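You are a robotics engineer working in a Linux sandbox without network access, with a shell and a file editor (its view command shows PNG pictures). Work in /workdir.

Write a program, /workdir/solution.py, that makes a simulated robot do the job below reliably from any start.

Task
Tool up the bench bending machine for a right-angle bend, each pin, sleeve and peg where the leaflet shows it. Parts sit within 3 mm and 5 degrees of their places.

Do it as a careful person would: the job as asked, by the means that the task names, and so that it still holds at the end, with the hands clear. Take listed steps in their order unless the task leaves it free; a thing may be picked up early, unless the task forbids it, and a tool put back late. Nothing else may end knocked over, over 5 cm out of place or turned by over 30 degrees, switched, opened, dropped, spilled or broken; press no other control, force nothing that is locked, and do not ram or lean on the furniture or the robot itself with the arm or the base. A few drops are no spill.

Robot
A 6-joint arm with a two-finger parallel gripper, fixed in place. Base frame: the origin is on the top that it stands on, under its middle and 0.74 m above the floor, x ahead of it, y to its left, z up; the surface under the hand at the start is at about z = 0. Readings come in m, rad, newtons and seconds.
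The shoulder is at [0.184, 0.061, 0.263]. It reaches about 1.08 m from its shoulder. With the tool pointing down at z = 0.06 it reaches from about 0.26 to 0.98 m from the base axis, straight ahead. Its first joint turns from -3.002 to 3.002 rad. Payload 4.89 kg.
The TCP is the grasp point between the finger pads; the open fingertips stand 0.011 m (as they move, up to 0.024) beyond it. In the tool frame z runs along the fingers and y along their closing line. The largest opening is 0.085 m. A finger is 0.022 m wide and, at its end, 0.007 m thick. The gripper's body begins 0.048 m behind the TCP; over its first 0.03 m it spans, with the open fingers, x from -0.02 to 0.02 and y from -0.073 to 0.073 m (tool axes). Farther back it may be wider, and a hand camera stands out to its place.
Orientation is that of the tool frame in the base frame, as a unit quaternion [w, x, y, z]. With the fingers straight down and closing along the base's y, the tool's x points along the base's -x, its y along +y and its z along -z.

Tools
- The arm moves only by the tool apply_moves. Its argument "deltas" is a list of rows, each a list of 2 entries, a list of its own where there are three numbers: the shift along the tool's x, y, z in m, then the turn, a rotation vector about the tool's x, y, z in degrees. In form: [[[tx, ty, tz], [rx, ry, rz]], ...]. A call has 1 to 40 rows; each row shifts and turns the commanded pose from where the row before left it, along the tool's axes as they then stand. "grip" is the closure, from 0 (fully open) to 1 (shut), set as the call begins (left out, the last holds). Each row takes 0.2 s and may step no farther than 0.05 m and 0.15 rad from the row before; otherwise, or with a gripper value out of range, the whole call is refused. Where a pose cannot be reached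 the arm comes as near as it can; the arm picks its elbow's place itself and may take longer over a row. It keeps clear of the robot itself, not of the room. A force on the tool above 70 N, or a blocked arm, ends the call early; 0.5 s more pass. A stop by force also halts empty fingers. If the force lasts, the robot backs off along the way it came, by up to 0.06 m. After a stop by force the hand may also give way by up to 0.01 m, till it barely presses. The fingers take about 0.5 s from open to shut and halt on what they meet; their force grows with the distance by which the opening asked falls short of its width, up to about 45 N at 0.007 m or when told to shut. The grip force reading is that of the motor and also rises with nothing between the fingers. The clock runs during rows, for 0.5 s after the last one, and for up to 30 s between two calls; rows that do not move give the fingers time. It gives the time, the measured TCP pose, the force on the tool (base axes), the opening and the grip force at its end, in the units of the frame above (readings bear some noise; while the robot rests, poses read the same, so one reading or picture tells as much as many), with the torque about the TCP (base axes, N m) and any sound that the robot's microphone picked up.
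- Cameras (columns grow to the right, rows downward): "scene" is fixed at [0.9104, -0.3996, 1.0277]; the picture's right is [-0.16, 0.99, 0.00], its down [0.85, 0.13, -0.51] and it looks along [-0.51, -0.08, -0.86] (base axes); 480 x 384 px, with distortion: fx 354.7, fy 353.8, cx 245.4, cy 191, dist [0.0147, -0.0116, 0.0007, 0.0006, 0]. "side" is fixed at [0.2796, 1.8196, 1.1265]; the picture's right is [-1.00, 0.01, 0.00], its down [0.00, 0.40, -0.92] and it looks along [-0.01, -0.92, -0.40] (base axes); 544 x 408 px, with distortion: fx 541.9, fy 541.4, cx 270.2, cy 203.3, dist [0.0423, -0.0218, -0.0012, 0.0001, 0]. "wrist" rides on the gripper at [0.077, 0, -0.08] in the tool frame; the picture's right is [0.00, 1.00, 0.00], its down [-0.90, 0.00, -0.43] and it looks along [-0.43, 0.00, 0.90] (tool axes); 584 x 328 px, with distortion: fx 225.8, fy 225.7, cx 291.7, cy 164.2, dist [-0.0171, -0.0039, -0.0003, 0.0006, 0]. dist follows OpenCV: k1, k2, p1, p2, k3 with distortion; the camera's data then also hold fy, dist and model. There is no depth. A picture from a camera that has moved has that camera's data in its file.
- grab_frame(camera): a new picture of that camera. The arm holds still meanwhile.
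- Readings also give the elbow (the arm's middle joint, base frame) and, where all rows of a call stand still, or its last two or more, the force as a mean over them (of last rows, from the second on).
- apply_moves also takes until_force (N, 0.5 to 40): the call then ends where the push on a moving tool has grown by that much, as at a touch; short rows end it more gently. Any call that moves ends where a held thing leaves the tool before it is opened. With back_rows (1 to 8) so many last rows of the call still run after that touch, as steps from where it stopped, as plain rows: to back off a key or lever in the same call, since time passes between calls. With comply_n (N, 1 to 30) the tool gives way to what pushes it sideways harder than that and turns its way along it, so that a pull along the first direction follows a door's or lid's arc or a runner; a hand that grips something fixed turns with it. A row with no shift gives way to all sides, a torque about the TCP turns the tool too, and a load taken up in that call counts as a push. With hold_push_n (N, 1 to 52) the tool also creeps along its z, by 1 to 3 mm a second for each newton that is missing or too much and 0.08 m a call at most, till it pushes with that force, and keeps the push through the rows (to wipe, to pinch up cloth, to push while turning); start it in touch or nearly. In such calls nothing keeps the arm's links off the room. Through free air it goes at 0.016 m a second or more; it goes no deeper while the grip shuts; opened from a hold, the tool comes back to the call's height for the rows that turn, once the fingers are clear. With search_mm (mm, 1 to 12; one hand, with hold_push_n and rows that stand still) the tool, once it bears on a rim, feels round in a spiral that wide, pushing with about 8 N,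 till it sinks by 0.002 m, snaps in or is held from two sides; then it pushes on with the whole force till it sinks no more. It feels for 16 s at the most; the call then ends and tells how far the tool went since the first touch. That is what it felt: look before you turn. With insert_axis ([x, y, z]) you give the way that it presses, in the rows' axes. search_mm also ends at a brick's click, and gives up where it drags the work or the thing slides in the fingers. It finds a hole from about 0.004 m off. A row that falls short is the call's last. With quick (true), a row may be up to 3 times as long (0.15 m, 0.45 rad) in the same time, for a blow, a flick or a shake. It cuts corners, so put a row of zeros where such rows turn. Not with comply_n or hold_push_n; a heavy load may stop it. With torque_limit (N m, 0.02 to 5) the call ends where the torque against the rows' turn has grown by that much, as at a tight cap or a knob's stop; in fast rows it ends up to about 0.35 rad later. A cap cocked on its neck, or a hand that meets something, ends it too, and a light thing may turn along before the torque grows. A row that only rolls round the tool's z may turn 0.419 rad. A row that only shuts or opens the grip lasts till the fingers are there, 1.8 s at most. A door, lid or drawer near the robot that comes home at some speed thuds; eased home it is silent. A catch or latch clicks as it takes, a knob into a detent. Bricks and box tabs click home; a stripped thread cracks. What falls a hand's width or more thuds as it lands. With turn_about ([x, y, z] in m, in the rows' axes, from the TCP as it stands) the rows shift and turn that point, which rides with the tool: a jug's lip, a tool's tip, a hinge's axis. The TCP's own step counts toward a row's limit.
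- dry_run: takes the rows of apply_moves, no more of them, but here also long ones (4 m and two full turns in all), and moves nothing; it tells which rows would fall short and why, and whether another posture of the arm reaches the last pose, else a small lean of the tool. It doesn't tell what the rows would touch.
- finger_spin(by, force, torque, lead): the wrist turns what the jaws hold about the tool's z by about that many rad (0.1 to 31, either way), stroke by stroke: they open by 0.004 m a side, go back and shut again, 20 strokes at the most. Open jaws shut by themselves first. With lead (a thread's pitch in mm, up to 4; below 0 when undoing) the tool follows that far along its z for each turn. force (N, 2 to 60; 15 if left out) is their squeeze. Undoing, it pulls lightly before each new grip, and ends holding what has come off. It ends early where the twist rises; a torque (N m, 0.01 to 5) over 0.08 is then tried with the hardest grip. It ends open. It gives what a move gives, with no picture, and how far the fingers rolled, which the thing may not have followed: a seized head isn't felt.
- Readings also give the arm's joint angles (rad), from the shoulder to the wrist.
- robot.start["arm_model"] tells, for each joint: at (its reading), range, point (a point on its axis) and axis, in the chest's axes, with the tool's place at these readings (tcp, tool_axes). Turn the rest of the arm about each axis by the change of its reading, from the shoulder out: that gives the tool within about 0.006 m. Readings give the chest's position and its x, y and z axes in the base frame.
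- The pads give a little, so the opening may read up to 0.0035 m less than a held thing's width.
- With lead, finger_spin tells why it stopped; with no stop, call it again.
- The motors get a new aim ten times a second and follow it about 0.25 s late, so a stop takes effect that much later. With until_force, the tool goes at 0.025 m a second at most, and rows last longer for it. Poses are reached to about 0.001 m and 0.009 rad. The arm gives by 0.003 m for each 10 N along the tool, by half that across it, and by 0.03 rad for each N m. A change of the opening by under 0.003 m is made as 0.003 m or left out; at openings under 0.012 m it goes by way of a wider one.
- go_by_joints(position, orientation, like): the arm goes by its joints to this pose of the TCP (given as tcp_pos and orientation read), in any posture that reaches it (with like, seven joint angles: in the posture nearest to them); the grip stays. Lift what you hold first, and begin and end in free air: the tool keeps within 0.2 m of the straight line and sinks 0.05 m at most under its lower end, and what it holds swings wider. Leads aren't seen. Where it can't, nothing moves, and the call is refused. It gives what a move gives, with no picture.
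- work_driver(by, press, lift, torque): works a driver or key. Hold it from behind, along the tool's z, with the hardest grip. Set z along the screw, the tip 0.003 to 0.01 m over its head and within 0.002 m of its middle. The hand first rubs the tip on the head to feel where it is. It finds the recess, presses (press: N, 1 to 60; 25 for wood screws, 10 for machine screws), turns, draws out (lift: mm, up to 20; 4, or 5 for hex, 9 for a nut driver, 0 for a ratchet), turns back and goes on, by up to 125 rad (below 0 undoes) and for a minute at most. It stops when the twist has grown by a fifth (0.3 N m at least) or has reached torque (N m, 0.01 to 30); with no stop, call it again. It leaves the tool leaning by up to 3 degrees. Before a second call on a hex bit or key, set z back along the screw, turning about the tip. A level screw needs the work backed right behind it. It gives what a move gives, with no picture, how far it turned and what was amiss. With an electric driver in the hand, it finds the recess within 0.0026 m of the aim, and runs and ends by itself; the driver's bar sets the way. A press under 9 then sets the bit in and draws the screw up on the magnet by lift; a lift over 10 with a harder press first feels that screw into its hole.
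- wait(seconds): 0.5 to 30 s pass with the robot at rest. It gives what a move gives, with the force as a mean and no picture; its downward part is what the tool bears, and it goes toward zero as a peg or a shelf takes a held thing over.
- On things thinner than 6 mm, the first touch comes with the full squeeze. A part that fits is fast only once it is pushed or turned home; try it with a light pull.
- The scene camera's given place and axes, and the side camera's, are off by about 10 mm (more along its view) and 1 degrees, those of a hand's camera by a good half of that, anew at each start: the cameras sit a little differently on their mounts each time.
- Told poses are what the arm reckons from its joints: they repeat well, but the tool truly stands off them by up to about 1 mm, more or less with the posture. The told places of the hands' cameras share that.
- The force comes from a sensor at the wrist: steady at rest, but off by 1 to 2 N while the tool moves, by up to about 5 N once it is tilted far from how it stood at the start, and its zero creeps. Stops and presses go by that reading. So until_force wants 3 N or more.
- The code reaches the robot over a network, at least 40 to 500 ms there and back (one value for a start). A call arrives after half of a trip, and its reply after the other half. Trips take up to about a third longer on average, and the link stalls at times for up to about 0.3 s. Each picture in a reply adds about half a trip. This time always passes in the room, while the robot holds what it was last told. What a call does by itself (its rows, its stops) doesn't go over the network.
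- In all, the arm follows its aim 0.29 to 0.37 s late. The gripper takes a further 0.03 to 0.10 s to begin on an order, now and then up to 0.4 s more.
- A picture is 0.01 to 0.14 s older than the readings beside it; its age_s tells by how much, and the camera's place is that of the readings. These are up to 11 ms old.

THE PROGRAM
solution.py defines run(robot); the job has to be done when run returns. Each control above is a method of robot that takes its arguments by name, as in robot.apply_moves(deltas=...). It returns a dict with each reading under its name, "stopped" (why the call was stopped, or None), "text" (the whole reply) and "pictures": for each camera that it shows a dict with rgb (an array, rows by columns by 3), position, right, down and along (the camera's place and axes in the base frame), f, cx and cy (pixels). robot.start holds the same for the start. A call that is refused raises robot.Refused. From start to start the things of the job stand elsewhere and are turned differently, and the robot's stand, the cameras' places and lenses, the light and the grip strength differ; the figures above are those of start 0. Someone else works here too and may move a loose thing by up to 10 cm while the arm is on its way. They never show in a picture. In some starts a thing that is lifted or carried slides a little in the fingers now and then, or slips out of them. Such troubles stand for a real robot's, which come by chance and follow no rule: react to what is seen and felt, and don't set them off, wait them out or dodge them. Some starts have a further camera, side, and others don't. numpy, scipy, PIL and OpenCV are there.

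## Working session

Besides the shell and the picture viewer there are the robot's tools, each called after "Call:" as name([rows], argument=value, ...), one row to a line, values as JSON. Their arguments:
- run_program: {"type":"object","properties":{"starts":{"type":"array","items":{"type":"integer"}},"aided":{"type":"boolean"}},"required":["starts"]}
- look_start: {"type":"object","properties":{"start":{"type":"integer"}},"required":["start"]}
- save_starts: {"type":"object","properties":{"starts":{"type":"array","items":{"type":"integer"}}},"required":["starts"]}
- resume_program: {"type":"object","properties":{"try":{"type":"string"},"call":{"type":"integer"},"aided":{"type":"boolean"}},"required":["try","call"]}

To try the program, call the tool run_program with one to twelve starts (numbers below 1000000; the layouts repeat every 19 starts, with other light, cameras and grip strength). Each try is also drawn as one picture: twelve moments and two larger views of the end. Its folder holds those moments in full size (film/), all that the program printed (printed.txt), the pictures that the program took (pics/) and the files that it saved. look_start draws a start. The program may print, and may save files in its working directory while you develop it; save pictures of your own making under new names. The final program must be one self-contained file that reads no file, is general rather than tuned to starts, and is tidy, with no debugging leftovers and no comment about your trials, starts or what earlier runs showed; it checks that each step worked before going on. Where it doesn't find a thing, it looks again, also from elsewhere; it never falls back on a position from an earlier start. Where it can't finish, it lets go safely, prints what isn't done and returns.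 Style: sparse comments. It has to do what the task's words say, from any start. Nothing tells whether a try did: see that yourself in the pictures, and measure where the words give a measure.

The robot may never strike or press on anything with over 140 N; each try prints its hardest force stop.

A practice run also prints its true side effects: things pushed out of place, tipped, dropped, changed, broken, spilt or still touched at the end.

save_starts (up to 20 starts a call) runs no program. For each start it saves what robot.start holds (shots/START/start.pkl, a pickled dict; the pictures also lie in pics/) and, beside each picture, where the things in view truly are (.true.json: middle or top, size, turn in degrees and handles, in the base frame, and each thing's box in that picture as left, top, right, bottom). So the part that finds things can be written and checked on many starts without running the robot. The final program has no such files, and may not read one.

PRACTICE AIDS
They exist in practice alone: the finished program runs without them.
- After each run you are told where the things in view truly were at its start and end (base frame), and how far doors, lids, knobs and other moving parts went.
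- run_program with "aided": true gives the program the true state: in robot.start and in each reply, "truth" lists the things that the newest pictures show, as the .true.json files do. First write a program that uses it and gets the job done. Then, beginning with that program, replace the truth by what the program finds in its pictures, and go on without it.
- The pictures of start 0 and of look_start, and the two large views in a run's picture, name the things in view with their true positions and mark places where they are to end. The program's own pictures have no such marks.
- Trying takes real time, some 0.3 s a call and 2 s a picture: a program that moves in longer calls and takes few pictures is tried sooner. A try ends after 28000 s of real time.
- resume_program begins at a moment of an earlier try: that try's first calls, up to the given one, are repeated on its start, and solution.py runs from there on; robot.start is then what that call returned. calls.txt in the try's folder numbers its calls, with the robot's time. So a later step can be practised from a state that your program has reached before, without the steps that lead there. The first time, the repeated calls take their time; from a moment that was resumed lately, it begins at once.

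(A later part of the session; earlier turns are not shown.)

Call:
run_program(starts=[70013,70014,70015,70016,70017,70018,70019,70025,70027,70044,70046,70020])

```text
start 70013: the program ran to its end; ended at 361 s after 193 calls; force stops 0; side effects: none; picture: runs/036_start70013/film.png
truly, at the start (base frame, m): hardened pin middle [0.508, -0.51, 0.039], turned 111.0 degrees; large former middle [0.027, -0.28, 0.015], turned -169.0 degrees; hardened pin middle [0.449, -0.483, 0.039], turned -73.0 degrees; bright roller middle [-0.119, -0.41, 0.015], turned 124.0 degrees; hardened pin middle [0.484, -0.766, 0.043], turned 142.0 degrees; stop sleeve middle [-0.016, -0.393, 0.019], turned -155.0 degrees; angle peg middle [0.4, -0.707, 0.011], turned -123.0 degrees
truly, at the end (base frame, m): hardened pin middle [0.187, -0.447, 0.081], turned 81.0 degrees; large former middle [0.194, -0.527, 0.087], turned -115.0 degrees; hardened pin middle [0.194, -0.528, 0.081], turned -98.0 degrees; bright roller middle [0.187, -0.447, 0.087], turned 155.0 degrees; hardened pin middle [0.337, -0.572, 0.081], turned 132.0 degrees; stop sleeve middle [0.337, -0.572, 0.091], turned -95.0 degrees; angle peg middle [0.122, -0.616, 0.074], turned -51.0 degrees

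start 70014: the program ran to its end; ended at 514 s after 248 calls; force stops 0; side effects: none; picture: runs/036_start70014/film.png
truly, at the start (base frame, m): hardened pin middle [0.58, -0.593, 0.039], turned -81.0 degrees; large former middle [0.161, -0.271, 0.015], turned 158.0 degrees; hardened pin middle [0.398, -0.475, 0.039], turned 52.0 degrees; bright roller middle [-0.067, -0.289, 0.015], turned -55.0 degrees; hardened pin middle [0.501, -0.497, 0.039], turned -24.0 degrees; stop sleeve middle [0.024, -0.353, 0.019], turned 93.0 degrees; angle peg middle [0.367, -0.766, 0.011], turned -94.0 degrees; leaflet middle [-0.252, -0.421, 0.133], turned 122.0 degrees
truly, at the end (base frame, m): hardened pin middle [0.187, -0.457, 0.081], turned -118.0 degrees; large former middle [0.188, -0.54, 0.087], turned 168.0 degrees; hardened pin middle [0.328, -0.593, 0.081], turned 39.0 degrees; bright roller middle [0.187, -0.458, 0.087], turned -16.0 degrees; hardened pin middle [0.188, -0.539, 0.081], turned -59.0 degrees; stop sleeve middle [0.328, -0.594, 0.091], turned 156.0 degrees; angle peg middle [0.109, -0.622, 0.074], turned 146.0 degrees; pin holder middle [0.449, -0.764, 0.014], turned 166.0 degrees
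The angle peg in the 90 degree hole: the fingers missed

start 70015: the program ran to its end; ended at 592 s after 265 calls; force stops 0; side effects: none; picture: runs/036_start70015/film.png
truly, at the start (base frame, m): hardened pin middle [0.601, -0.397, 0.039], turned -174.0 degrees; large former middle [0.373, -0.248, 0.015], turned 109.0 degrees; hardened pin middle [0.569, -0.461, 0.039], turned -77.0 degrees; bright roller middle [0.223, -0.156, 0.015], turned -180.0 degrees; hardened pin middle [0.547, -0.718, 0.039], turned -24.0 degrees; stop sleeve middle [0.023, -0.245, 0.019], turned -180.0 degrees; angle peg middle [0.46, -0.579, 0.024], turned 99.0 degrees; pin holder middle [0.532, -0.55, 0.014], turned 142.0 degrees
truly, at the end (base frame, m): hardened pin middle [0.258, -0.404, 0.081], turned 149.0 degrees; large former middle [0.258, -0.404, 0.087], turned 88.0 degrees; hardened pin middle [0.249, -0.322, 0.081], turned -107.0 degrees; bright roller middle [0.249, -0.322, 0.087], turned 165.0 degrees; hardened pin middle [0.403, -0.443, 0.081], turned -130.0 degrees; stop sleeve middle [0.403, -0.444, 0.091], turned -105.0 degrees; angle peg middle [0.188, -0.494, 0.074], turned 78.0 degrees
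The pin in the centre of the turntable: stopped on the way: stopped in row 11: the held thing left the tool; the commanded pose is now the measured one

start 70016: the program ran to its end; ended at 398 s after 184 calls; force stops 0; side effects: none; picture: runs/036_start70016/film.png
truly, at the start (base frame, m): hardened pin middle [0.415, -0.727, 0.039], turned 97.0 degrees; large former middle [-0.018, -0.334, 0.015], turned -59.0 degrees; hardened pin middle [0.323, -0.75, 0.039], turned 150.0 degrees; bright roller middle [0.316, -0.536, 0.015], turned 34.0 degrees; hardened pin middle [0.495, -0.844, 0.039], turned -157.0 degrees; stop sleeve middle [-0.155, -0.424, 0.019], turned 118.0 degrees; angle peg middle [0.251, -0.833, 0.024], turned 131.0 degrees
truly, at the end (base frame, m): hardened pin middle [0.136, -0.537, 0.081], turned 76.0 degrees; large former middle [0.131, -0.619, 0.087], turned -15.0 degrees; hardened pin middle [0.266, -0.684, 0.081], turned 145.0 degrees; bright roller middle [0.136, -0.537, 0.087], turned 14.0 degrees; hardened pin middle [0.131, -0.619, 0.081], turned 173.0 degrees; stop sleeve middle [0.267, -0.684, 0.091], turned 170.0 degrees; angle peg middle [0.046, -0.694, 0.074], turned 112.0 degrees; pin holder middle [0.374, -0.812, 0.014], turned 131.0 degrees

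start 70017: the program ran to its end; ended at 498 s after 239 calls; force stops 0; side effects: none; picture: runs/036_start70017/film.png
truly, at the start (base frame, m): hardened pin middle [0.737, -0.611, 0.039], turned 162.0 degrees; large former middle [-0.031, -0.365, 0.015], turned 155.0 degrees; hardened pin middle [0.576, -0.491, 0.039], turned 1.0 degrees; bright roller middle [0.406, -0.279, 0.015], turned -57.0 degrees; hardened pin middle [0.533, -0.713, 0.043], turned 147.0 degrees; stop sleeve middle [0.109, -0.424, 0.019], turned -55.0 degrees; angle peg middle [0.489, -0.684, 0.03], turned 147.0 degrees; pin holder middle [0.526, -0.675, 0.014], turned 147.0 degrees
truly, at the end (base frame, m): hardened pin middle [0.309, -0.514, 0.081], turned 128.0 degrees; large former middle [0.309, -0.514, 0.087], turned -155.0 degrees; hardened pin middle [0.457, -0.534, 0.081], turned -9.0 degrees; bright roller middle [0.288, -0.434, 0.087], turned -83.0 degrees; hardened pin middle [0.288, -0.434, 0.081], turned 129.0 degrees; stop sleeve middle [0.456, -0.534, 0.091], turned -15.0 degrees; angle peg middle [0.251, -0.613, 0.074], turned 129.0 degrees; pin holder middle [0.526, -0.675, 0.014], turned 147.0 degrees
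The bright roller on the front right pin: the fingers missed
The bright roller on the front right pin: stopped on the way: stopped in row 4: the held thing left the tool; the commanded pose is now the measured one

start 70018: the program ran to its end; ended at 551 s after 213 calls; force stops 0; side effects: none; picture: runs/036_start70018/film.png
truly, at the start (base frame, m): hardened pin middle [0.541, -0.649, 0.039], turned -84.0 degrees; large former middle [0.284, -0.38, 0.015], turned 37.0 degrees; hardened pin middle [0.452, -0.516, 0.039], turned 7.0 degrees; bright roller middle [-0.021, -0.369, 0.015], turned -135.0 degrees; hardened pin middle [0.31, -0.726, 0.039], turned -103.0 degrees; stop sleeve middle [-0.078, -0.327, 0.019], turned -48.0 degrees; angle peg middle [0.391, -0.724, 0.03], turned 134.0 degrees; pin holder middle [0.429, -0.723, 0.014], turned 134.0 degrees
truly, at the end (base frame, m): hardened pin middle [0.177, -0.462, 0.081], turned 133.0 degrees; large former middle [0.177, -0.543, 0.087], turned 16.0 degrees; hardened pin middle [0.176, -0.543, 0.081], turned -17.0 degrees; bright roller middle [0.177, -0.462, 0.087], turned -105.0 degrees; hardened pin middle [0.314, -0.602, 0.081], turned -101.0 degrees; stop sleeve middle [0.314, -0.601, 0.091], turned 16.0 degrees; angle peg middle [0.095, -0.624, 0.074], turned 101.0 degrees; pin holder middle [0.429, -0.723, 0.014], turned 134.0 degrees
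The pin front right in the turntable: stopped on the way: stopped in row 5: the held thing left the tool; the commanded pose is now the measured one

start 70019: the program ran to its end; ended at 469 s after 222 calls; force stops 0; side effects: none; picture: runs/036_start70019/film.png
truly, at the start (base frame, m): hardened pin middle [0.522, -0.615, 0.039], turned 104.0 degrees; large former middle [0.009, -0.285, 0.015], turned -67.0 degrees; hardened pin middle [0.406, -0.697, 0.043], turned 131.0 degrees; bright roller middle [0.197, -0.271, 0.015], turned -96.0 degrees; hardened pin middle [0.503, -0.682, 0.039], turned -118.0 degrees; stop sleeve middle [0.001, -0.394, 0.019], turned -143.0 degrees; angle peg middle [0.306, -0.685, 0.024], turned -180.0 degrees
truly, at the end (base frame, m): hardened pin middle [0.191, -0.428, 0.081], turned 75.0 degrees; large former middle [0.191, -0.51, 0.087], turned 10.0 degrees; hardened pin middle [0.33, -0.566, 0.081], turned 129.0 degrees; bright roller middle [0.192, -0.427, 0.087], turned -94.0 degrees; hardened pin middle [0.191, -0.509, 0.081], turned -145.0 degrees; stop sleeve middle [0.33, -0.567, 0.091], turned -29.0 degrees; angle peg middle [0.111, -0.59, 0.074], turned -138.0 degrees; pin holder middle [0.402, -0.735, 0.014], turned 131.0 degrees

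start 70025: the program ran to its end; ended at 569 s after 275 calls; force stops 0; side effects: none; picture: runs/036_start70025/film.png
truly, at the start (base frame, m): hardened pin middle [0.664, 0.126, 0.039], turned 35.0 degrees; large former middle [0.49, 0.107, 0.015], turned -164.0 degrees; hardened pin middle [0.668, 0.05, 0.01], turned 5.0 degrees; bright roller middle [0.243, -0.199, 0.015], turned 118.0 degrees; hardened pin middle [0.738, -0.191, 0.039], turned 49.0 degrees; stop sleeve middle [0.11, -0.23, 0.019], turned -59.0 degrees; angle peg middle [0.708, -0.093, 0.024], turned 82.0 degrees
truly, at the end (base frame, m): hardened pin middle [0.412, -0.079, 0.081], turned -2.0 degrees; large former middle [0.477, -0.129, 0.087], turned 165.0 degrees; hardened pin middle [0.606, -0.053, 0.081], turned -23.0 degrees; bright roller middle [0.412, -0.079, 0.087], turned 165.0 degrees; hardened pin middle [0.477, -0.129, 0.081], turned 36.0 degrees; stop sleeve middle [0.606, -0.054, 0.091], turned -27.0 degrees; angle peg middle [0.492, -0.242, 0.074], turned -174.0 degrees
The bright roller on the front right pin: the fingers missed

start 70027: the program ran to its end; ended at 437 s after 214 calls; force stops 0; side effects: none; picture: runs/036_start70027/film.png
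truly, at the start (base frame, m): hardened pin middle [0.146, 0.76, 0.039], turned 148.0 degrees; large former middle [0.275, 0.134, 0.015], turned -14.0 degrees; hardened pin middle [0.171, 0.601, 0.039], turned 74.0 degrees; bright roller middle [0.279, -0.008, 0.015], turned -109.0 degrees; hardened pin middle [0.312, 0.719, 0.039], turned 17.0 degrees; stop sleeve middle [0.22, 0.068, 0.019], turned -178.0 degrees; angle peg middle [0.418, 0.628, 0.011], turned -171.0 degrees; leaflet middle [0.497, -0.039, 0.133], turned -103.0 degrees
truly, at the end (base frame, m): hardened pin middle [0.247, 0.321, 0.081], turned 118.0 degrees; large former middle [0.314, 0.366, 0.087], turned 23.0 degrees; hardened pin middle [0.283, 0.513, 0.081], turned 55.0 degrees; bright roller middle [0.247, 0.32, 0.087], turned -43.0 degrees; hardened pin middle [0.314, 0.367, 0.081], turned -4.0 degrees; stop sleeve middle [0.283, 0.513, 0.091], turned -170.0 degrees; angle peg middle [0.427, 0.345, 0.074], turned -47.0 degrees; pin holder middle [0.424, 0.707, 0.014], turned -83.0 degrees

start 70044: the program ran to its end; ended at 734 s after 316 calls; force stops 0; side effects: none; picture: runs/036_start70044/film.png
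truly, at the start (base frame, m): hardened pin middle [0.664, 0.126, 0.039], turned 35.0 degrees; large former middle [0.49, 0.107, 0.015], turned -164.0 degrees; hardened pin middle [0.668, 0.05, 0.01], turned 5.0 degrees; bright roller middle [0.243, -0.199, 0.015], turned 118.0 degrees; hardened pin middle [0.738, -0.191, 0.039], turned 49.0 degrees; stop sleeve middle [0.11, -0.23, 0.019], turned -59.0 degrees; angle peg middle [0.708, -0.093, 0.024], turned 82.0 degrees
truly, at the end (base frame, m): hardened pin middle [0.412, -0.079, 0.081], turned 2.0 degrees; large former middle [0.477, -0.128, 0.087], turned 169.0 degrees; hardened pin middle [0.606, -0.053, 0.081], turned -10.0 degrees; bright roller middle [0.412, -0.079, 0.087], turned 164.0 degrees; hardened pin middle [0.477, -0.128, 0.081], turned 34.0 degrees; stop sleeve middle [0.607, -0.053, 0.091], turned -37.0 degrees; angle peg middle [0.492, -0.242, 0.074], turned 103.0 degrees; pin holder middle [0.773, -0.034, 0.014], turned -172.0 degrees
The pin in the left rail: it would not go in
The angle peg in the 90 degree hole: it slipped out of the fingers

start 70046: the program ran to its end; ended at 536 s after 214 calls; force stops 0; side effects: none; picture: runs/036_start70046/film.png
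truly, at the start (base frame, m): hardened pin middle [0.146, 0.76, 0.039], turned 148.0 degrees; large former middle [0.275, 0.134, 0.015], turned -14.0 degrees; hardened pin middle [0.171, 0.601, 0.039], turned 74.0 degrees; bright roller middle [0.279, -0.008, 0.015], turned -109.0 degrees; hardened pin middle [0.312, 0.719, 0.039], turned 17.0 degrees; stop sleeve middle [0.22, 0.068, 0.019], turned -178.0 degrees; angle peg middle [0.419, 0.628, 0.011], turned -171.0 degrees
truly, at the end (base frame, m): hardened pin middle [0.315, 0.366, 0.081], turned 110.0 degrees; large former middle [0.315, 0.366, 0.087], turned 23.0 degrees; hardened pin middle [0.283, 0.513, 0.081], turned 65.0 degrees; bright roller middle [0.246, 0.32, 0.087], turned -62.0 degrees; hardened pin middle [0.247, 0.32, 0.081], turned -8.0 degrees; stop sleeve middle [0.283, 0.513, 0.091], turned -168.0 degrees; angle peg middle [0.427, 0.346, 0.074], turned -1.0 degrees; leaflet middle [0.497, -0.039, 0.133], turned -103.0 degrees

start 70020: the program ran to its end; ended at 965 s after 413 calls; force stops 0; side effects: none; picture: runs/036_start70020/film.png
truly, at the start (base frame, m): hardened pin middle [0.478, -0.712, 0.039], turned 42.0 degrees; large former middle [-0.132, -0.297, 0.015], turned -39.0 degrees; hardened pin middle [0.464, -0.596, 0.039], turned -103.0 degrees; bright roller middle [0.106, -0.234, 0.015], turned -132.0 degrees; hardened pin middle [0.471, -0.643, 0.039], turned 142.0 degrees; stop sleeve middle [-0.08, -0.371, 0.019], turned 89.0 degrees; angle peg middle [0.393, -0.53, 0.024], turned -25.0 degrees; leaflet middle [-0.256, -0.43, 0.133], turned 132.0 degrees
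truly, at the end (base frame, m): hardened pin middle [0.147, -0.528, 0.081], turned 25.0 degrees; large former middle [0.146, -0.528, 0.087], turned 39.0 degrees; hardened pin middle [0.16, -0.447, 0.081], turned -133.0 degrees; bright roller middle [0.159, -0.447, 0.087], turned -108.0 degrees; hardened pin middle [0.276, -0.604, 0.081], turned 118.0 degrees; stop sleeve middle [0.276, -0.604, 0.091], turned 155.0 degrees; angle peg middle [0.055, -0.596, 0.074], turned -61.0 degrees; leaflet middle [-0.256, -0.43, 0.133], turned 132.0 degrees; pin holder middle [0.373, -0.74, 0.014], turned 127.0 degrees
The pin front right in the turntable: it slipped out of the fingers
The pin in the left rail: it stood proud
The pin in the left rail: it stood proud
The pin in the left rail: it stood proud
The pin in the left rail: it stood proud
The pin in the left rail: it stood proud
The pin in the left rail: it stood proud
```

```bash
cd /workdir && md5sum solution.py tmp/final_v2.py && wc -l solution.py && ls && ls tries 2>/dev/null | tail -40
```

```text
f0e946428854f26deedcc7eb4e5d7600  solution.py
f0e946428854f26deedcc7eb4e5d7600  tmp/final_v2.py
1868 solution.py
__pycache__
dev
pics
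runs
shots
solution.py
src
start0
tmp
```

```bash
cd /workdir && ls runs | tail -40; echo; cat runs/036_start70020/printed.txt; echo; cat runs/036_start70044/printed.txt; ls runs/036_start70020; wc -l src/*
```

```text
028_start5022
028_start5023
028_start5024
029_start5020
030_start5003
031_start5012
032_start5020
033_start120
033_start5003
033_start5007
033_start5009
033_start5012
033_start5014
033_start5015
033_start5020
034_start5003
035_start70001
035_start70002
035_start70003
035_start70004
035_start70005
035_start70006
035_start70007
035_start70008
035_start70009
035_start70010
035_start70011
035_start70012
036_start70013
036_start70014
036_start70015
036_start70016
036_start70017
036_start70018
036_start70019
036_start70020
036_start70025
036_start70027
036_start70044
036_start70046

The pin front right in the turntable: it slipped out of the fingers
The pin in the left rail: it stood proud
The pin in the left rail: it stood proud
The pin in the left rail: it stood proud
The pin in the left rail: it stood proud
The pin in the left rail: it stood proud
The pin in the left rail: it stood proud

The pin in the left rail: it would not go in
The angle peg in the 90 degree hole: it slipped out of the fingers
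calls.txt
film
film.png
pics
printed.txt
solution.py
   80 src/00_head.py
  139 src/10_arm.py
  213 src/20_world.py
  261 src/25_grasp.py
  196 src/30_camera.py
  332 src/40_parts.py
   98 src/50_robot.py
  549 src/60_job.py
 1868 total
```

```bash
cd /workdir && sed -n 1,700p solution.py
```

```text
"""Tool up the bench bending machine for a 90 degree bend, as its leaflet shows."""
import copy
import heapq
import itertools
from collections import namedtuple
from functools import cached_property

import cv2
import numpy as np
from scipy.ndimage import map_coordinates
from scipy.optimize import least_squares
from scipy.spatial.transform import Rotation

# The machine, in its own frame: origin under the turntable, y towards the angle labels.
TOP = 0.072
HOLE_DEPTH = 0.030
HOLES = np.array(
    [(x, y, 0.0117) for x in (-0.058, 0, 0.058) for y in (-0.058, 0, 0.058)]
    + [(x, y, 0.0117) for x in (-0.138, 0.138) for y in (0.074, 0.030, -0.014, -0.058, -0.102)]
    + [(0.114 * np.cos(a), 0.114 * np.sin(a), 0.005) for a in np.radians([45, 90, 135])])

UP = np.array([0.0, 0.0, 1.0])
DOWN = np.diag([-1.0, 1.0, -1.0])
X, Y, Z = 0, 1, 2


class Trouble(Exception):
    """A step did not work out."""


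def norm(v):
    return np.sqrt(np.einsum('...i,...i', v, v))


def unit(v):
    v = np.asarray(v, float)
    return v / norm(v)[..., None]


def rot(axis, angle):
    angle = np.asarray(angle, float)
    i, j = (axis + 1) % 3, (axis + 2) % 3
    m = np.zeros(angle.shape + (3, 3))
    m[..., axis, axis] = 1
    m[..., i, i] = m[..., j, j] = np.cos(angle)
    m[..., j, i] = np.sin(angle)
    m[..., i, j] = -np.sin(angle)
    return m


def apply(m, v):
    return np.einsum('...ij,...j->...i', m, v)


def turn(rotvec):
    return cv2.Rodrigues(np.asarray(rotvec, float))[0]


def turn_between(a, b):
    return Rotation.from_matrix(a.T @ b).as_rotvec()


def tool_axes(yaw, lean=0.0, roll=0.0):
    """Fingers down and closing level; a positive lean raises the camera's side."""
    return rot(Z, yaw) @ DOWN @ rot(Y, -np.asarray(lean)) @ rot(X, roll)


class Frame:
    """A place and heading on the bench."""

    def __init__(self, x, y, yaw):
        self.origin, self.yaw, self.axes = np.array([x, y, 0.0]), yaw, rot(Z, yaw)

    def world(self, points):
        return np.asarray(points, float) @ self.axes.T + self.origin

    def local(self, points):
        return (np.asarray(points, float) - self.origin) @ self.axes


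# ---------------------------------------------------------------- the arm's geometry

AXIS = np.array([0.06, 0.0, 0.263])
UPPER, FORE, SIDE, WRIST, HAND = 0.425, 0.392, 0.134, 0.100, 0.242
LOW = np.array([-2.92, -1.6, 0.35, -1.1, -2.8, -2.98])
HIGH = np.array([2.92, 1.9, 2.74, 4.7, 2.8, 2.98])
MAST = np.array([-0.0709, -0.1679])
OPEN = 0.085


def planar(u, v, h):
    return np.stack(np.broadcast_arrays(u, v, h), -1)


def joints_of(q):
    """Elbow, wrist and the wrist link's direction, in the arm's own plane."""
    pitch = q[..., 1] + q[..., 2]
    elbow = UPPER * planar(np.sin(q[..., 1]), 0, np.cos(q[..., 1]))
    wrist = elbow + FORE * planar(np.sin(pitch), 0, np.cos(pitch))
    return elbow, wrist, pitch - q[..., 3]


def forward(q):
    _, wrist, phi = joints_of(q)
    swing = rot(Z, q[..., 0])
    axes = swing @ rot(Y, phi) @ rot(X, np.pi / 2 - q[..., 4]) @ rot(Z, -q[..., 5]) @ DOWN
    centre = wrist + planar(WRIST * np.cos(phi), SIDE, -WRIST * np.sin(phi))
    return AXIS + apply(swing, centre) + HAND * axes[..., 2], axes


def inverse(p, axes, flip=False):
    """Elbow-up joint angles; NaN where the pose is out of range."""
    w = p - HAND * axes[..., 2] - AXIS
    with np.errstate(invalid='ignore'):
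        reach = np.sqrt(w[..., 0] ** 2 + w[..., 1] ** 2 - SIDE ** 2)
        q1 = np.arctan2(w[..., 1], w[..., 0]) - np.arctan2(SIDE, reach)
        m = rot(Z, -q1) @ axes @ DOWN
        bend = np.arcsin(np.clip(-m[..., 1, 2], -1, 1))
        phi = np.arctan2(m[..., 0, 2], m[..., 2, 2])
        bend, phi = np.where(flip, np.pi - bend, bend), np.where(flip, phi + np.pi, phi)
        n = rot(X, -bend) @ rot(Y, -phi) @ m
        u, h = reach - WRIST * np.cos(phi), w[..., 2] + WRIST * np.sin(phi)
        q3 = np.arccos((u * u + h * h - UPPER ** 2 - FORE ** 2) / (2 * UPPER * FORE))
        q2 = np.arctan2(u, h) - np.arctan2(FORE * np.sin(q3), UPPER + FORE * np.cos(q3))
        q4 = (q2 + q3 - phi + 1.34) % (2 * np.pi) - 1.34
        q = np.stack([q1, q2, q3, q4, np.pi / 2 - bend, -np.arctan2(n[..., 1, 0], n[..., 0, 0])], -1)
        good = np.all((q >= LOW) & (q <= HIGH), -1) & (np.abs(np.sin(q[..., 4])) > 0.25)
    return np.where(good[..., None], q, np.nan)


def tip_reach(opening):
    return 0.0105 + 0.0571 * (np.sqrt(1 - ((opening / 2 - 0.005) / 0.0571) ** 2) - 0.754)


def hand_balls(opening):
    """Balls (x, y, z, r) that cover the gripper and its camera, in the tool frame."""
    e, h = tip_reach(opening), opening / 2
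    side = [(x, h + 0.004, e - 0.004, 0.004) for x in (-0.007, 0, 0.007)]
    side += [(x, h + 0.005, e - 0.012, 0.005) for x in (-0.006, 0.006)]
    side += [(x, h + y, e - 0.001, 0.001) for x in (-0.01, 0.01) for y in (0.001, 0.006)]
    for y, z, r in [(h + 0.007, e - 0.022, 0.007), (h + 0.008, e - 0.033, 0.008), (h + 0.017, e - 0.052, 0.014),
                    (h / 2 + 0.038, e / 2 - 0.068, 0.015), (0.057, -0.085, 0.016), (h / 2 + 0.008, -0.058, 0.014)]:
        side += [(-0.005, y, z, r), (0.005, y, z, r)]
    side += [(0, 0.02, -0.075, 0.026), (-0.042, 0.008, -0.092, 0.018), (-0.042, 0.008, -0.113, 0.018)]
    middle = [(0, 0, z, 0.041) for z in np.arange(-0.11, -0.27, -0.03)]
    middle += [(0.085, 0, -0.1, 0.028), (0.055, 0, -0.115, 0.016)]
    return np.array(side + [(x, -y, z, r) for x, y, z, r in side] + middle)


def string_of(a, b, count):
    return a[..., None, :] + (b - a)[..., None, :] * np.linspace(0, 1, count)[:, None]


ARM_RADII = np.repeat([0.052, 0.06, 0.042, 0.044, 0.044], [8, 3, 11, 4, 4])
KNUCKLE = 0.082  # room round the forearm's end, which stands out beyond the wrist


def arm_balls(q):
    """Centres of the balls that cover upper arm, elbow, forearm and the two wrist links."""
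    elbow, wrist, phi = joints_of(q)
    v, link = np.array([0, 1.0, 0]), planar(np.cos(phi), 0, -np.sin(phi))
    balls = np.concatenate([
        string_of(0 * elbow + 0.138 * v, elbow + 0.138 * v, 8),
        string_of(elbow + 0.02 * v, elbow + 0.147 * v, 3),
        string_of(elbow + 0.007 * v, wrist + 0.007 * v, 11),
        string_of(wrist - 0.013 * v, wrist + SIDE * v, 4),
        string_of(wrist + SIDE * v - 0.01 * link, wrist + SIDE * v + 0.11 * link, 4)], -2)
    return apply(rot(Z, q[..., :1]), balls) + AXIS


def body_balls(q):
    """Centres and radii of balls over all of the robot that can stand in a camera's way."""
    fixed = [string_of(np.r_[MAST, 0.11], np.r_[MAST, 1.0], 30), string_of(AXIS - 0.16 * UP, AXIS + 0.02 * UP, 5),
             AXIS + rot(Z, q[0])[:, 1] * [[0.08], [0.15]]]
    return np.vstack([arm_balls(q)] + fixed), np.r_[ARM_RADII, np.repeat([0.032, 0.072, 0.065], [30, 5, 2])]


def box_gap(points, low, high):
    d = np.maximum(np.asarray(low) - points, points - np.asarray(high))
    return norm(np.maximum(d, 0)) + np.minimum(d.max(-1), 0)


def rod_gap(points, a, b):
    along, off = b - a, points - a
    t = np.clip(np.einsum('...i,...i', off, along) / (norm(along) ** 2 + 1e-12), 0, 1)
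    return norm(off - t[..., None] * along)


def plate_gap(points):
    slab = box_gap(points, (-0.125, -0.216, 0.057), (0.151, 0.132, 0.103))
    return np.minimum(slab, np.maximum(norm(points[..., :2]) - 0.125, points[..., 2] - 0.06))


def mast_gap(q):
    """How far the two long links stay from the camera mast, seen from above."""
    elbow, wrist, _ = joints_of(q)
    mast = apply(rot(Z, -q[..., 0]), np.r_[MAST, 0] - AXIS * [1, 1, 0])
    e, f = elbow[..., 0], (wrist - elbow)[..., 0] / FORE
    gaps = [rod_gap(mast, planar(0 * e, 0.138, 0), planar(e, 0.138, 0)) - 0.0279,
            rod_gap(mast, planar(e + 0.03 * f, 0.007, 0), planar(e + 0.36 * f, 0.007, 0)) - 0.0256]
    for s, v, r in [(0, 0.155, 0.08), (-0.0171, 0.0522, 0.0781), (0.0528, 0.035, 0.0755),
                    (0.3269, 0.0293, 0.0779), (0.4035, 0.0055, 0.0402)]:
        gaps.append(norm(mast - planar(e + s * f, v, 0)) - r)
    return np.min(gaps, 0) - 0.03


def self_gap(q, arm, hand, radii):
    """Clearance, beyond what the controller insists on, between the robot's own parts."""
    points, r = np.concatenate([arm[:, 22:], hand], 1), np.r_[ARM_RADII[22:], radii]
    v = rot(Z, q[:, :1])[..., 1]
    column = rod_gap(points, AXIS - 0.16 * UP, AXIS + 0.02 * UP) - 0.082
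    shoulder = rod_gap(points, AXIS + 0.038 * v, AXIS + 0.158 * v) - 0.082
    upper = rod_gap(points, arm[:, :1], arm[:, 7:8]) - 0.068
    mast = norm(points[..., :2] - MAST) - 0.055
    near = (np.min([column, shoulder, upper, mast], 0) - r).min(1)
    fore = (rod_gap(hand, arm[:, 11:12], arm[:, 21:22]) - 0.055 - radii).min(1)
    return np.min([near, fore, mast_gap(q) - 0.005], 0)


# ---------------------------------------------------------------- the bench and what is on it


def tint(middle, spread, glare=0):
    """Likeness of pixels by their logs of red over green, blue over green and brightness, less the bench's."""
    return lambda logs, glaring: np.maximum(1 / (1 + (norm((logs - middle) / spread) / 2) ** 4), glare * glaring)


def redness(logs, _):
    return np.clip(4 * logs[..., 0] + 3.2 * np.minimum(logs[..., 1], 0) - 1.9, 0, 1)


# A kind of part: a stack of cylinders (from, to, radius) along its axis, its bore, the rounding of its ends.
Kind = namedtuple('Kind', 'name stack bore fillet colour')
PIN = Kind('pin', ((-0.039, 0.039, 0.0098),), 0, 0.002,
           tint((0.15, 0.08, 0), (0.055, 0.09, 0.7), 0.7))
STOP = Kind('stop sleeve', ((-0.019, 0.019, 0.019),), 0.0115, 0.001,
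            tint((0.17, 0.12, -0.65), (0.05, 0.06, 0.3)))
ROLLER = Kind('bright roller', ((-0.015, 0.015, 0.019),), 0.0115, 0.001,
              tint((0.15, 0.13, 0.3), (0.05, 0.07, 0.35), 0.7))
FORMER = Kind('large former', ((-0.015, 0.015, 0.029),), 0.0115, 0.001,
              tint((0.29, -0.38, 0.2), (0.07, 0.11, 0.7), 0.6))
PEG = Kind('angle peg', ((-0.024, -0.002, 0.004), (-0.002, 0.005, 0.008), (0.005, 0.024, 0.011)), 0, 0.005, redness)

# One quarter of the machine: top, roller, base and foot.
MACHINE_BOXES = [((-1, -1, 0), (0.161, 0.131, TOP)), ((-1, -1, 0), (0.188, 0.119, TOP)),
                 ((-1, -1, 0), (0.188, 0.135, 0.044)), ((0.1, 0.084, 0), (0.213, 0.114, 0.016))]
BENCH = ((-0.66, -0.39), (0.6, 0.39))
HOLDER = ((-0.052, -0.054, 0), (0.052, 0.054, 0.028))
LEAFLET = (0.21, 0.193, 0.265)
SAG = 0.02  # room under a carried part, in case it slides in the fingers


class Part:
    def __init__(self, kind, centre, axis=UP, span=None):
        self.kind, self.centre, self.axis = kind, np.array(centre, float), unit(axis)
        self.half, self.radius = kind.stack[-1][1:]
        self.span = span or 2 * self.radius

    def gap(self, points):
        off = points - self.centre
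        along = off @ self.axis
        across = np.sqrt(np.maximum(norm(off) ** 2 - along ** 2, 0))
        gaps = []
        for low, high, radius in self.kind.stack:
            a, b = np.maximum(low - along, along - high), across - radius
            gaps.append(np.hypot(np.maximum(a, 0), np.maximum(b, 0)) + np.minimum(np.maximum(a, b), 0))
        return np.min(gaps, 0)

    def balls(self):
        """Small balls just inside the outline."""
        u = unit(np.cross(self.axis, np.eye(3)[np.argmin(np.abs(self.axis))]))
        angles = np.linspace(0, 2 * np.pi, 12 if self.kind.bore else 4, endpoint=False)[:, None]
        ring, r = np.cos(angles) * u + np.sin(angles) * np.cross(self.axis, u), 0.004
        rings = [self.centre + s * self.axis + (radius - r) * ring for low, high, radius in self.kind.stack
                 for s in np.linspace(low + r, high - r, 2 + int((high - low) / 0.02))]
        return np.c_[np.vstack(rings), np.full(len(rings) * len(ring), r)]

    def upright(self):
        return abs(self.axis[2]) > 0.985

    def moved(self, p, axes):
        return Part(self.kind, axes @ self.centre + p, axes @ self.axis)

    def seen_from(self, p, axes):
        return self.moved(-axes.T @ p, axes.T)

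    def clamped(self, span):
        """The part, given in the tool frame, once the closing pads have lined it up."""
        return Part(self.kind, self.centre * [1, 0, 1],
                    self.axis * ([0, 1, 0] if abs(self.axis[1]) > 0.7 else [1, 0, 1]), span)


class World:
    def __init__(self, machine):
        self.machine, self.holder, self.leaflet = machine, None, None
        self.parts, self.leaflet_margin = [], 0.009
        self.ceiling = LEAFLET[2]  # until the bench is surveyed, everything below counts as taken

    def without(self, part):
        other = copy.copy(self)
        other.parts = [each for each in self.parts if each is not part]
        return other

    def including(self, part):
        other = self.without(part)
        other.parts.append(part)
        return other

    def machine_gap(self, points):
        local = np.abs(self.machine.local(points))
        return np.min([box_gap(local, *box) for box in MACHINE_BOXES], 0)

    def holder_gap(self, points):
        return box_gap(self.holder.local(points), *HOLDER) if self.holder else 1

    def leaflet_gap(self, points):
        x, y, z = np.moveaxis(self.leaflet.local(points), -1, 0)
        outside = np.stack([np.abs(x) - LEAFLET[0], np.maximum(0.5 * z - 0.866 * y, y - LEAFLET[1]),
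                            z - LEAFLET[2]], -1)
        return np.maximum(norm(np.maximum(outside, 0)) * (outside.max(-1) > 0), outside.max(-1)) - self.leaflet_margin

    def gap(self, points, skip=None, floor=0):
        """Distance from points to the nearest thing that must not be touched."""
        local = self.machine.local(points)
        gaps = np.min([points[..., 2] - floor, 0.38 - local[..., 1], local[..., 0] + 0.64], 0)
        things = [(self.machine.origin, 0.25, self.machine_gap), (np.zeros(3), 0.29, lambda at: plate_gap(at) - 0.003)]
        things += [(part.centre, 0.04, part.gap) for part in self.parts if part is not skip]
        if self.holder:
            things.append((self.holder.origin, 0.08, self.holder_gap))
        if self.leaflet:
            things.append((self.leaflet.world([0, 0.1, 0.1]), 0.29, self.leaflet_gap))
        for centre, size, gap in things:
            near = norm(points - centre) < size + 0.1
            if near.any():
                gaps[near] = np.minimum(gaps[near], gap(points[near]))
        return gaps

    def bears(self, part):
        """Whether a part rests on something, neither floating nor sunk into the bench."""
        solid, balls = self.without(part), part.balls()
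        solid.leaflet = None
        return balls[:, 2].min() > 0 and (solid.gap(balls[:, :3]) - balls[:, 3]).min() < 0.008

    def march(self, origins, rays):
        """How far each ray runs before it meets something."""
        depth, going = np.zeros(len(rays)), np.arange(len(rays))
        origins = np.broadcast_to(origins, rays.shape)
        for _ in range(45):
            gaps = self.gap(origins[going] + rays[going] * depth[going, None]) + 0.0005
            depth[going] += np.clip(gaps * 1.1, -0.01, 0.1)
< truncated lines 351-426 >
...r k in (i, j))
        if i < j and clear(a, b):
            path = path[:i + 1] + [a, b] + path[j + 1:]
            path = [node for k, node in enumerate(path) if k == 0 or norm(node - path[k - 1]) > 1e-9]
    return path


# ---------------------------------------------------------------- grasps

# way: tool poses from free air to the grasp or place; entry: the posture at its beginning.
Grasp = namedtuple('Grasp', 'cost way entry width held')
Place = namedtuple('Place', 'cost way entry width short')
PAD_WIDTH, PAD_LENGTH = 0.022, 0.0375
HEADROOM = 0.09
TIP_ROOM = 0.009 * UP  # heights are well known, so fingertips may come close to what lies under them


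def purchase(held):
    """Length of the line along which the pads bear on a part, given in the tool frame."""
    low, high, radius = held.kind.stack[-1]
    line = held.centre + np.arange(low + 0.001, high - 0.0009, 0.001)[:, None] * held.axis
    behind = tip_reach(2 * radius) - line[:, 2]
    return 0.001 * np.sum((np.abs(line[:, 0]) < PAD_WIDTH / 2) & (behind > 0) & (behind < PAD_LENGTH))


def lowest(p, axes, opening, held=None):
    balls = np.vstack([hand_balls(opening)] + ([held.balls()] if held else []))
    return p[..., 2] + (axes[..., 2, :] @ balls[:, :3].T - balls[:, 3]).min(-1)


def way_clearance(world, ways, axes, flip, opening, skip=None):
    """Least clearance along each of the polylines, which the tool follows without turning."""
    line = np.concatenate([
        string_of(ways[:, k], ways[:, k + 1], int(norm(ways[:, k] - ways[:, k + 1]).max(initial=0) / 0.012) + 2)
        for k in range(ways.shape[1] - 1)], 1)
    q = inverse(line, np.broadcast_to(axes[:, None], line.shape + (3,)), np.reshape(flip, (-1, 1)))
    smooth = np.abs(np.diff(q, axis=1)).max((1, 2)) < 0.3
    room = np.full(len(ways), -1.0)
    room[smooth] = world.clearance(q[smooth].reshape(-1, 6), opening, skip=skip).reshape(-1, line.shape[1]).min(1)
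    return room


def comes_free(world, part, shifts):
    """Whether the part, shifted from shifts[:, 1] on to shifts[:, 0], runs into nothing."""
    balls = part.balls()
    gaps = (world.gap(string_of(shifts[:, 1], shifts[:, 0], 12)[:, :, None] + balls[:, :3], part) - balls[:, 3]).min(-1)
    return gaps.min(1) > np.minimum(gaps[:, 0] - 0.0005, 0.001)


def strain(q):
    """Cost of awkward postures."""
    near_limit = 0.15 * np.maximum(np.abs(q[..., 5]) - 2, 0) + 0.5 * np.maximum(0.6 - np.abs(np.sin(q[..., 4])), 0)
    return near_limit + 0.3 * np.maximum(0.9 - q[..., 2], 0) + 0.5 * (q[..., 4] < 0)


def shortfall(clearance):
    return 1.5 * np.clip(1 - clearance / 0.012, 0, 1) ** 2


def holds(part, axes):
    """A few distinct ways for the part to lie between the pads: (cost, part in the tool frame)."""
    low, high, radius = part.kind.stack[-1]
    axis = axes.T @ part.axis
    across, hand = np.cross(axis, [0, 1, 0]), hand_balls(2 * radius)
    hand = hand[hand[:, 2] < -0.04]
    ranked = []
    for along, off in itertools.product(np.arange(high + 0.018, max(low, high - 0.05) - 0.012, -0.003),
                                        np.arange(-0.018, 0.019, 0.002)):
        held = Part(part.kind, [0, 0, 0.007] - along * axis - off * across, axis)
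        bearing = purchase(held)
        if bearing > 0.0085:
            cost = 2.5 * max(1 - bearing / min(high - low - 0.001, 0.03), 0) ** 2 + 25 * abs(off) + 2 * (high - along)
            ranked.append((cost, along, off, held))
    floor, chosen = lowest(np.zeros(3), axes, 2 * radius), []
    for cost, along, off, held in sorted(ranked, key=lambda hold: hold[0]):
        if (floor + (part.centre - axes @ held.centre)[2] > 0.002 and len(chosen) < 8
                and all(norm(held.centre - other.centre) > 0.0045 for _, other in chosen)
                and (held.gap(hand[:, :3]) - hand[:, 3]).min() > 0.004):
            chosen.append((cost, held))
    return chosen


def grasps(world, part, price, lift):
    """Yields ways to take a part, best first; price is that of the part's axis in the tool frame."""
    if part.upright():
        headings = [np.radians(np.arange(0, 360, 7.5))]
    else:
        headings = np.arctan2(part.axis[1], part.axis[0]) + np.array([[0], [np.pi]])
    options = []
    for yaws, lean in itertools.product(headings, np.radians(np.arange(-60, 68, 7.5))):
        axes = tool_axes(yaws[0], lean)
        extra = price(axes.T @ part.axis) + 0.5 * abs(lean)
        if np.isfinite(extra):
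            options += [(cost + extra, yaw, lean, flip, held)
                        for cost, held in holds(part, axes) for yaw in yaws for flip in (False, True)]
    if not options:
        return
    cost, yaw, lean, flip, held = map(np.array, zip(*options))
    axes, shut = tool_axes(yaw, lean), 2 * part.radius
    p = part.centre - apply(axes, np.array([h.centre for h in held]))
    cost = cost + strain(inverse(p, axes, flip))
    order, found = np.argsort(cost)[:np.isfinite(cost).sum()], []
    while len(order) or found:
        if found and (not len(order) or found[0].cost < cost[order[0]]):
            yield found.pop(0)
            continue
        chunk, order = order[:120], order[120:]
        chunk = chunk[world.clearance(inverse(p[chunk], axes[chunk], flip[chunk]), shut, skip=part) > 0.001]
        for spare, extra in ((0.024, 0), (0.012, 0.25)):
            width = min(shut + spare, OPEN)
            k = chunk[world.clearance(inverse(p[chunk], axes[chunk], flip[chunk]), width, skip=part) > 0.0015]
            for penalty, share, slant in ((0, 1, 0), (0.05, 1, 1), (0.1, 1, 0.5),
                                          (0.4, 0.5, 0), (0.45, 0.5, 1), (0.5, 0.5, 0.5)):
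                raised, back = p[k] + lift * UP, unit((1 - slant) * UP - slant * axes[k, :, 2])
                rise = share * np.maximum(HEADROOM - lowest(raised, axes[k], width), 0.04) / np.maximum(back[:, 2], 0.6)
                ways = np.stack([raised + back * rise[:, None], raised, p[k]], 1)
                good = ((way_clearance(world, ways, axes[k], flip[k], width, part) > 0.0015)
                        & comes_free(world, part, ways - p[k, None]))
                ways, done, k = ways[good], k[good], k[~good]
                tight = shortfall(way_clearance(world, ways[:, ::2] + TIP_ROOM, axes[done], flip[done], width, part))
                found += [Grasp(cost[i] + extra + penalty + more, [(point, axes[i]) for point in way],
                                inverse(way[0], axes[i], flip[i]), width, held[i])
                          for i, way, more in zip(done, ways, tight)]
        found.sort(key=lambda grasp: grasp.cost)


def pinches(world, part, rng):
    """Yields grasps for a part in a tight place: any bit of it, by its sides or its ends, roomiest first."""
    grips = [(2 * radius, (low + high) / 2, (high - low) / 2 - 0.003, 0) for low, high, radius in part.kind.stack]
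    grips += [(2 * part.half, 0, part.kind.stack[0][2] - 0.003, 1)] * int(abs(part.axis[2]) < 0.4)
    world = world.including(part)
    world.leaflet_margin = 0.002
    heading, found = np.arctan2(part.axis[1], part.axis[0]), []
    for (shut, middle, extent, endwise), spare, side, flip in itertools.product(
            grips, (0.007, 0.016), (0, np.pi), (False, True)):
        width, x = min(shut + spare, OPEN), rng.uniform(-1, 1, (400, 8))
        for spread in (0.3, 0.2, 0.15, 0.1, 0.05, 0):
            skew, lean, roll, along, around, forth, aside, deep = x.T
            axes = tool_axes(heading + side + endwise * np.pi / 2 + skew * (1.6 if part.upright() else 0.3),
                             1.45 * lean, 0.3 * roll)
            spoke = (np.cos(2 * around)[:, None] * rot(Z, heading)[:, 1] + np.sin(2 * around)[:, None] * UP
                     if endwise else part.axis)
            on_pad = planar(0.009 * forth, aside * (spare / 2 - 0.002), tip_reach(shut) - 0.0075 - 0.0045 * deep)
            p = part.centre + (middle + extent * along)[:, None] * spoke - apply(axes, on_pad)
            q = inverse(p, axes, flip)
            room = np.minimum(world.clearance(q, width), world.clearance(q, shut, skip=part))
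            cost = np.nan_to_num(0.3 * strain(q)) + 0.2 * (roll ** 2 + skew ** 2 - deep) - 500 * np.minimum(room, 0.003)
            x = np.clip(np.repeat(x[np.argsort(cost)[:10]], 10, 0) + rng.normal(0, spread, (100, 8)), -1, 1)
            found += [(cost[k], p[k], axes[k], flip, width, shut) for k in np.argsort(cost)[:1] if room[k] > 0.0008]
    for cost, p, axes, flip, width, shut in sorted(found, key=lambda pinch: pinch[0]):
        pulls = p + 0.001 * UP - unit(axes[:, 2] * [1, 1, 0]) * [[0], [0.03], [0.06], [0.09]]
        ways = np.array([(pulled + length * back, pulled, p) for length in (0.09, 0.05) for pulled in pulls
                         for back in unit(string_of(-axes[:, 2], UP, 3))])
        ways = ways[comes_free(world, part, ways - p)
                    & comes_free(world, part, ways[:, 1:] - p - 0.001 * UP * [[1], [0]])]
        for way in ways[way_clearance(world, ways, np.tile(axes, (len(ways), 1, 1)), flip, width) > 0.0005][:1]:
            yield Grasp(cost, [(point, axes) for point in way], inverse(way[0], axes, flip), width,
                        part.seen_from(p, axes).clamped(shut))


def places(world, held, goal, depth, near, slack=0.006):
    """Ways to set a held part down as goal, turned any way about the vertical; best first."""
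    across = unit(np.cross(held.axis, [1, 0, 0] if abs(held.axis[1]) > 0.7 else [0, 1, 0]))
    own = np.c_[across, np.cross(held.axis, across), held.axis]
    spins = rot(Z, np.radians(np.arange(0, 360, 10)))
    if goal.upright():
        axes = spins @ np.diag([1, 1, 1] if goal.axis[2] > 0 else [1, -1, -1]) @ own.T
    else:
        axes = np.vstack([spins @ rot(Y, np.pi / 2) @ rot(Z, spin) for spin in (0, np.pi)]) @ own.T
    shut, flip = held.span, near[4] < 0
    width = min(shut + 0.014, OPEN)
    p = goal.centre - axes @ held.centre
    short = np.maximum((TOP if depth else 0) + 0.0015 - lowest(p, axes, shut), 0)
    ways = p[:, None] + planar(depth + 0.04, depth + 0.008, short)[..., None] * UP
    room = np.minimum(way_clearance(world, ways[:, ::2], axes, flip, width),
                      world.clearance(inverse(ways[:, 2], axes, flip), shut))
    entries = inverse(ways[:, 0], axes, flip)
    cost = strain(entries) + 0.1 * norm(entries - near) + 150 * short
    cost += shortfall(world.clearance(inverse(ways[:, 2] + TIP_ROOM, axes, flip), width))
    return [Place(cost[k], [(point, axes[k]) for point in ways[k]], entries[k], width, short[k])
            for k in np.argsort(cost) if room[k] > 0.0003 and short[k] < slack]


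def plan_transfer(world, part, goal, depth):
    """Yields pairs of grasp and place that bring a part to its goal."""
    def price(axis):
        lean = np.arctan2(axis[0], -axis[2])
        if goal.axis[2] < -0.7:
            lean = np.arctan2(-axis[0], axis[2])
        elif goal.axis[2] < 0.7:
            lean = -abs(abs(lean) - np.pi / 2)
        return 0.4 * abs(lean) + 0.5 * lean ** 2 if -0.95 < lean < 1.2 else np.inf

    rest = world.without(part)
    foot = part.centre - part.half * part.axis * np.sign(part.axis[2])
    lift = 0.006 + np.clip(rest.height(foot) - foot[2], 0, 0.05) * (abs(part.axis[2]) > 0.9)
    twins = [Part(part.kind, part.centre, end * part.axis) for end in ((1,) if part.kind is PEG else (1, -1))]
    streams = [grasps(rest.including(twin), twin, price, lift) for twin in twins]
    known, pairs = {}, []
    for grasp in heapq.merge(*streams, key=lambda grasp: grasp.cost):
        while pairs and pairs[0][0] < grasp.cost + 0.3:
            yield pairs.pop(0)
        key = id(grasp.held), grasp.entry[4] < 0
        if known.get(key, True):
            known[key] = options = places(rest, grasp.held, goal, depth, grasp.entry)
            pairs += [(grasp.cost + place.cost, grasp, place) for place in options[:1]]
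            pairs.sort(key=lambda pair: pair[0])
    yield from pairs


def free_spots(world, part):
    """Places with room all round, in different areas of the bench; nearest and roomiest first."""
    (x0, y0), (x1, y1) = BENCH
    spots = world.machine.world(planar(np.arange(x0 + 0.14, x1 - 0.1, 0.02),
                                       np.arange(y0 + 0.13, y1 - 0.1, 0.02)[:, None], 0.012).reshape(-1, 3))
    worth = np.minimum(world.gap(spots, part, -1), 0.1) - 0.08 * norm(spots - part.centre)
    worth -= 0.2 * np.maximum(abs(norm(spots - AXIS) - 0.62) - 0.1, 0)
    for apart in (0.07, 0.22) * 4:
        best = spots[np.argmax(worth)]
        yield best * [1, 1, 0]
        worth[norm(spots - best) < apart] = -1


def stances(part):
    """Ways to park a part on the bench: its axis and the height of its middle."""
    standing, lying, inverted = (UP, part.half), ((1, 0, 0), part.radius), (-UP, part.half)
    return [lying, inverted] if part.kind is PEG else [standing, lying]


def plan_steps(world, part, goal, depth, rng):
    """Yields (goal, grasp, place) for the next transfer: straight to the goal, or first to a free spot."""
    def detours(grasp, stop):
        tried = []
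        for place in places(rest, grasp.held, stop, 0, grasp.entry):
            left = grasp.held.moved(place.way[-1][0] - place.short * UP, place.way[-1][1])
            if all(left.axis @ other < 0.4 for other in tried):
                tried.append(left.axis)
                onward = next(plan_transfer(rest.including(left), left, goal, depth), (np.inf,))[0]
                if onward < 2.1 or left.axis[2] < -0.7:
                    yield left, grasp, place
                elif np.isfinite(onward):
                    fallback.append((onward + 2, left, grasp, place))

    def second_best():
        fallback.sort(key=lambda step: step[0])
        while fallback:
            yield fallback.pop(0)[1:]

    rest, fallback = world.without(part), []
    for cost, grasp, place in itertools.islice(plan_transfer(world, part, goal, depth), 6):
        if cost < 3.5:
            yield goal, grasp, place
        else:
            fallback.append((cost, goal, grasp, place))
    stops = [Part(part.kind, spot + height * UP, axis)
             for (axis, height), spot in itertools.product(stances(part), free_spots(world, part))
             if axis[2] > -0.7 or part.axis[2] < -0.7 and norm(spot - part.centre) > 0.15]
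    for stop in stops:
        for _, grasp, _ in itertools.islice(plan_transfer(world, part, stop, 0), 1):
            yield from detours(grasp, stop)
    yield from second_best()
    for grasp in itertools.islice(pinches(world, part, rng), 4):
        for stop in stops:
            if stop.upright() == part.upright():
                yield from itertools.islice(detours(grasp, stop), 1)
        yield from second_best()


# ---------------------------------------------------------------- pictures

CAMERA_PLACE = np.array([0.077, 0.0, -0.08])
CAMERA_AXES = np.array([[0, 1, 0], unit([-0.903, 0, -0.43]), unit([-0.43, 0, 0.903])]).T


class View:
```

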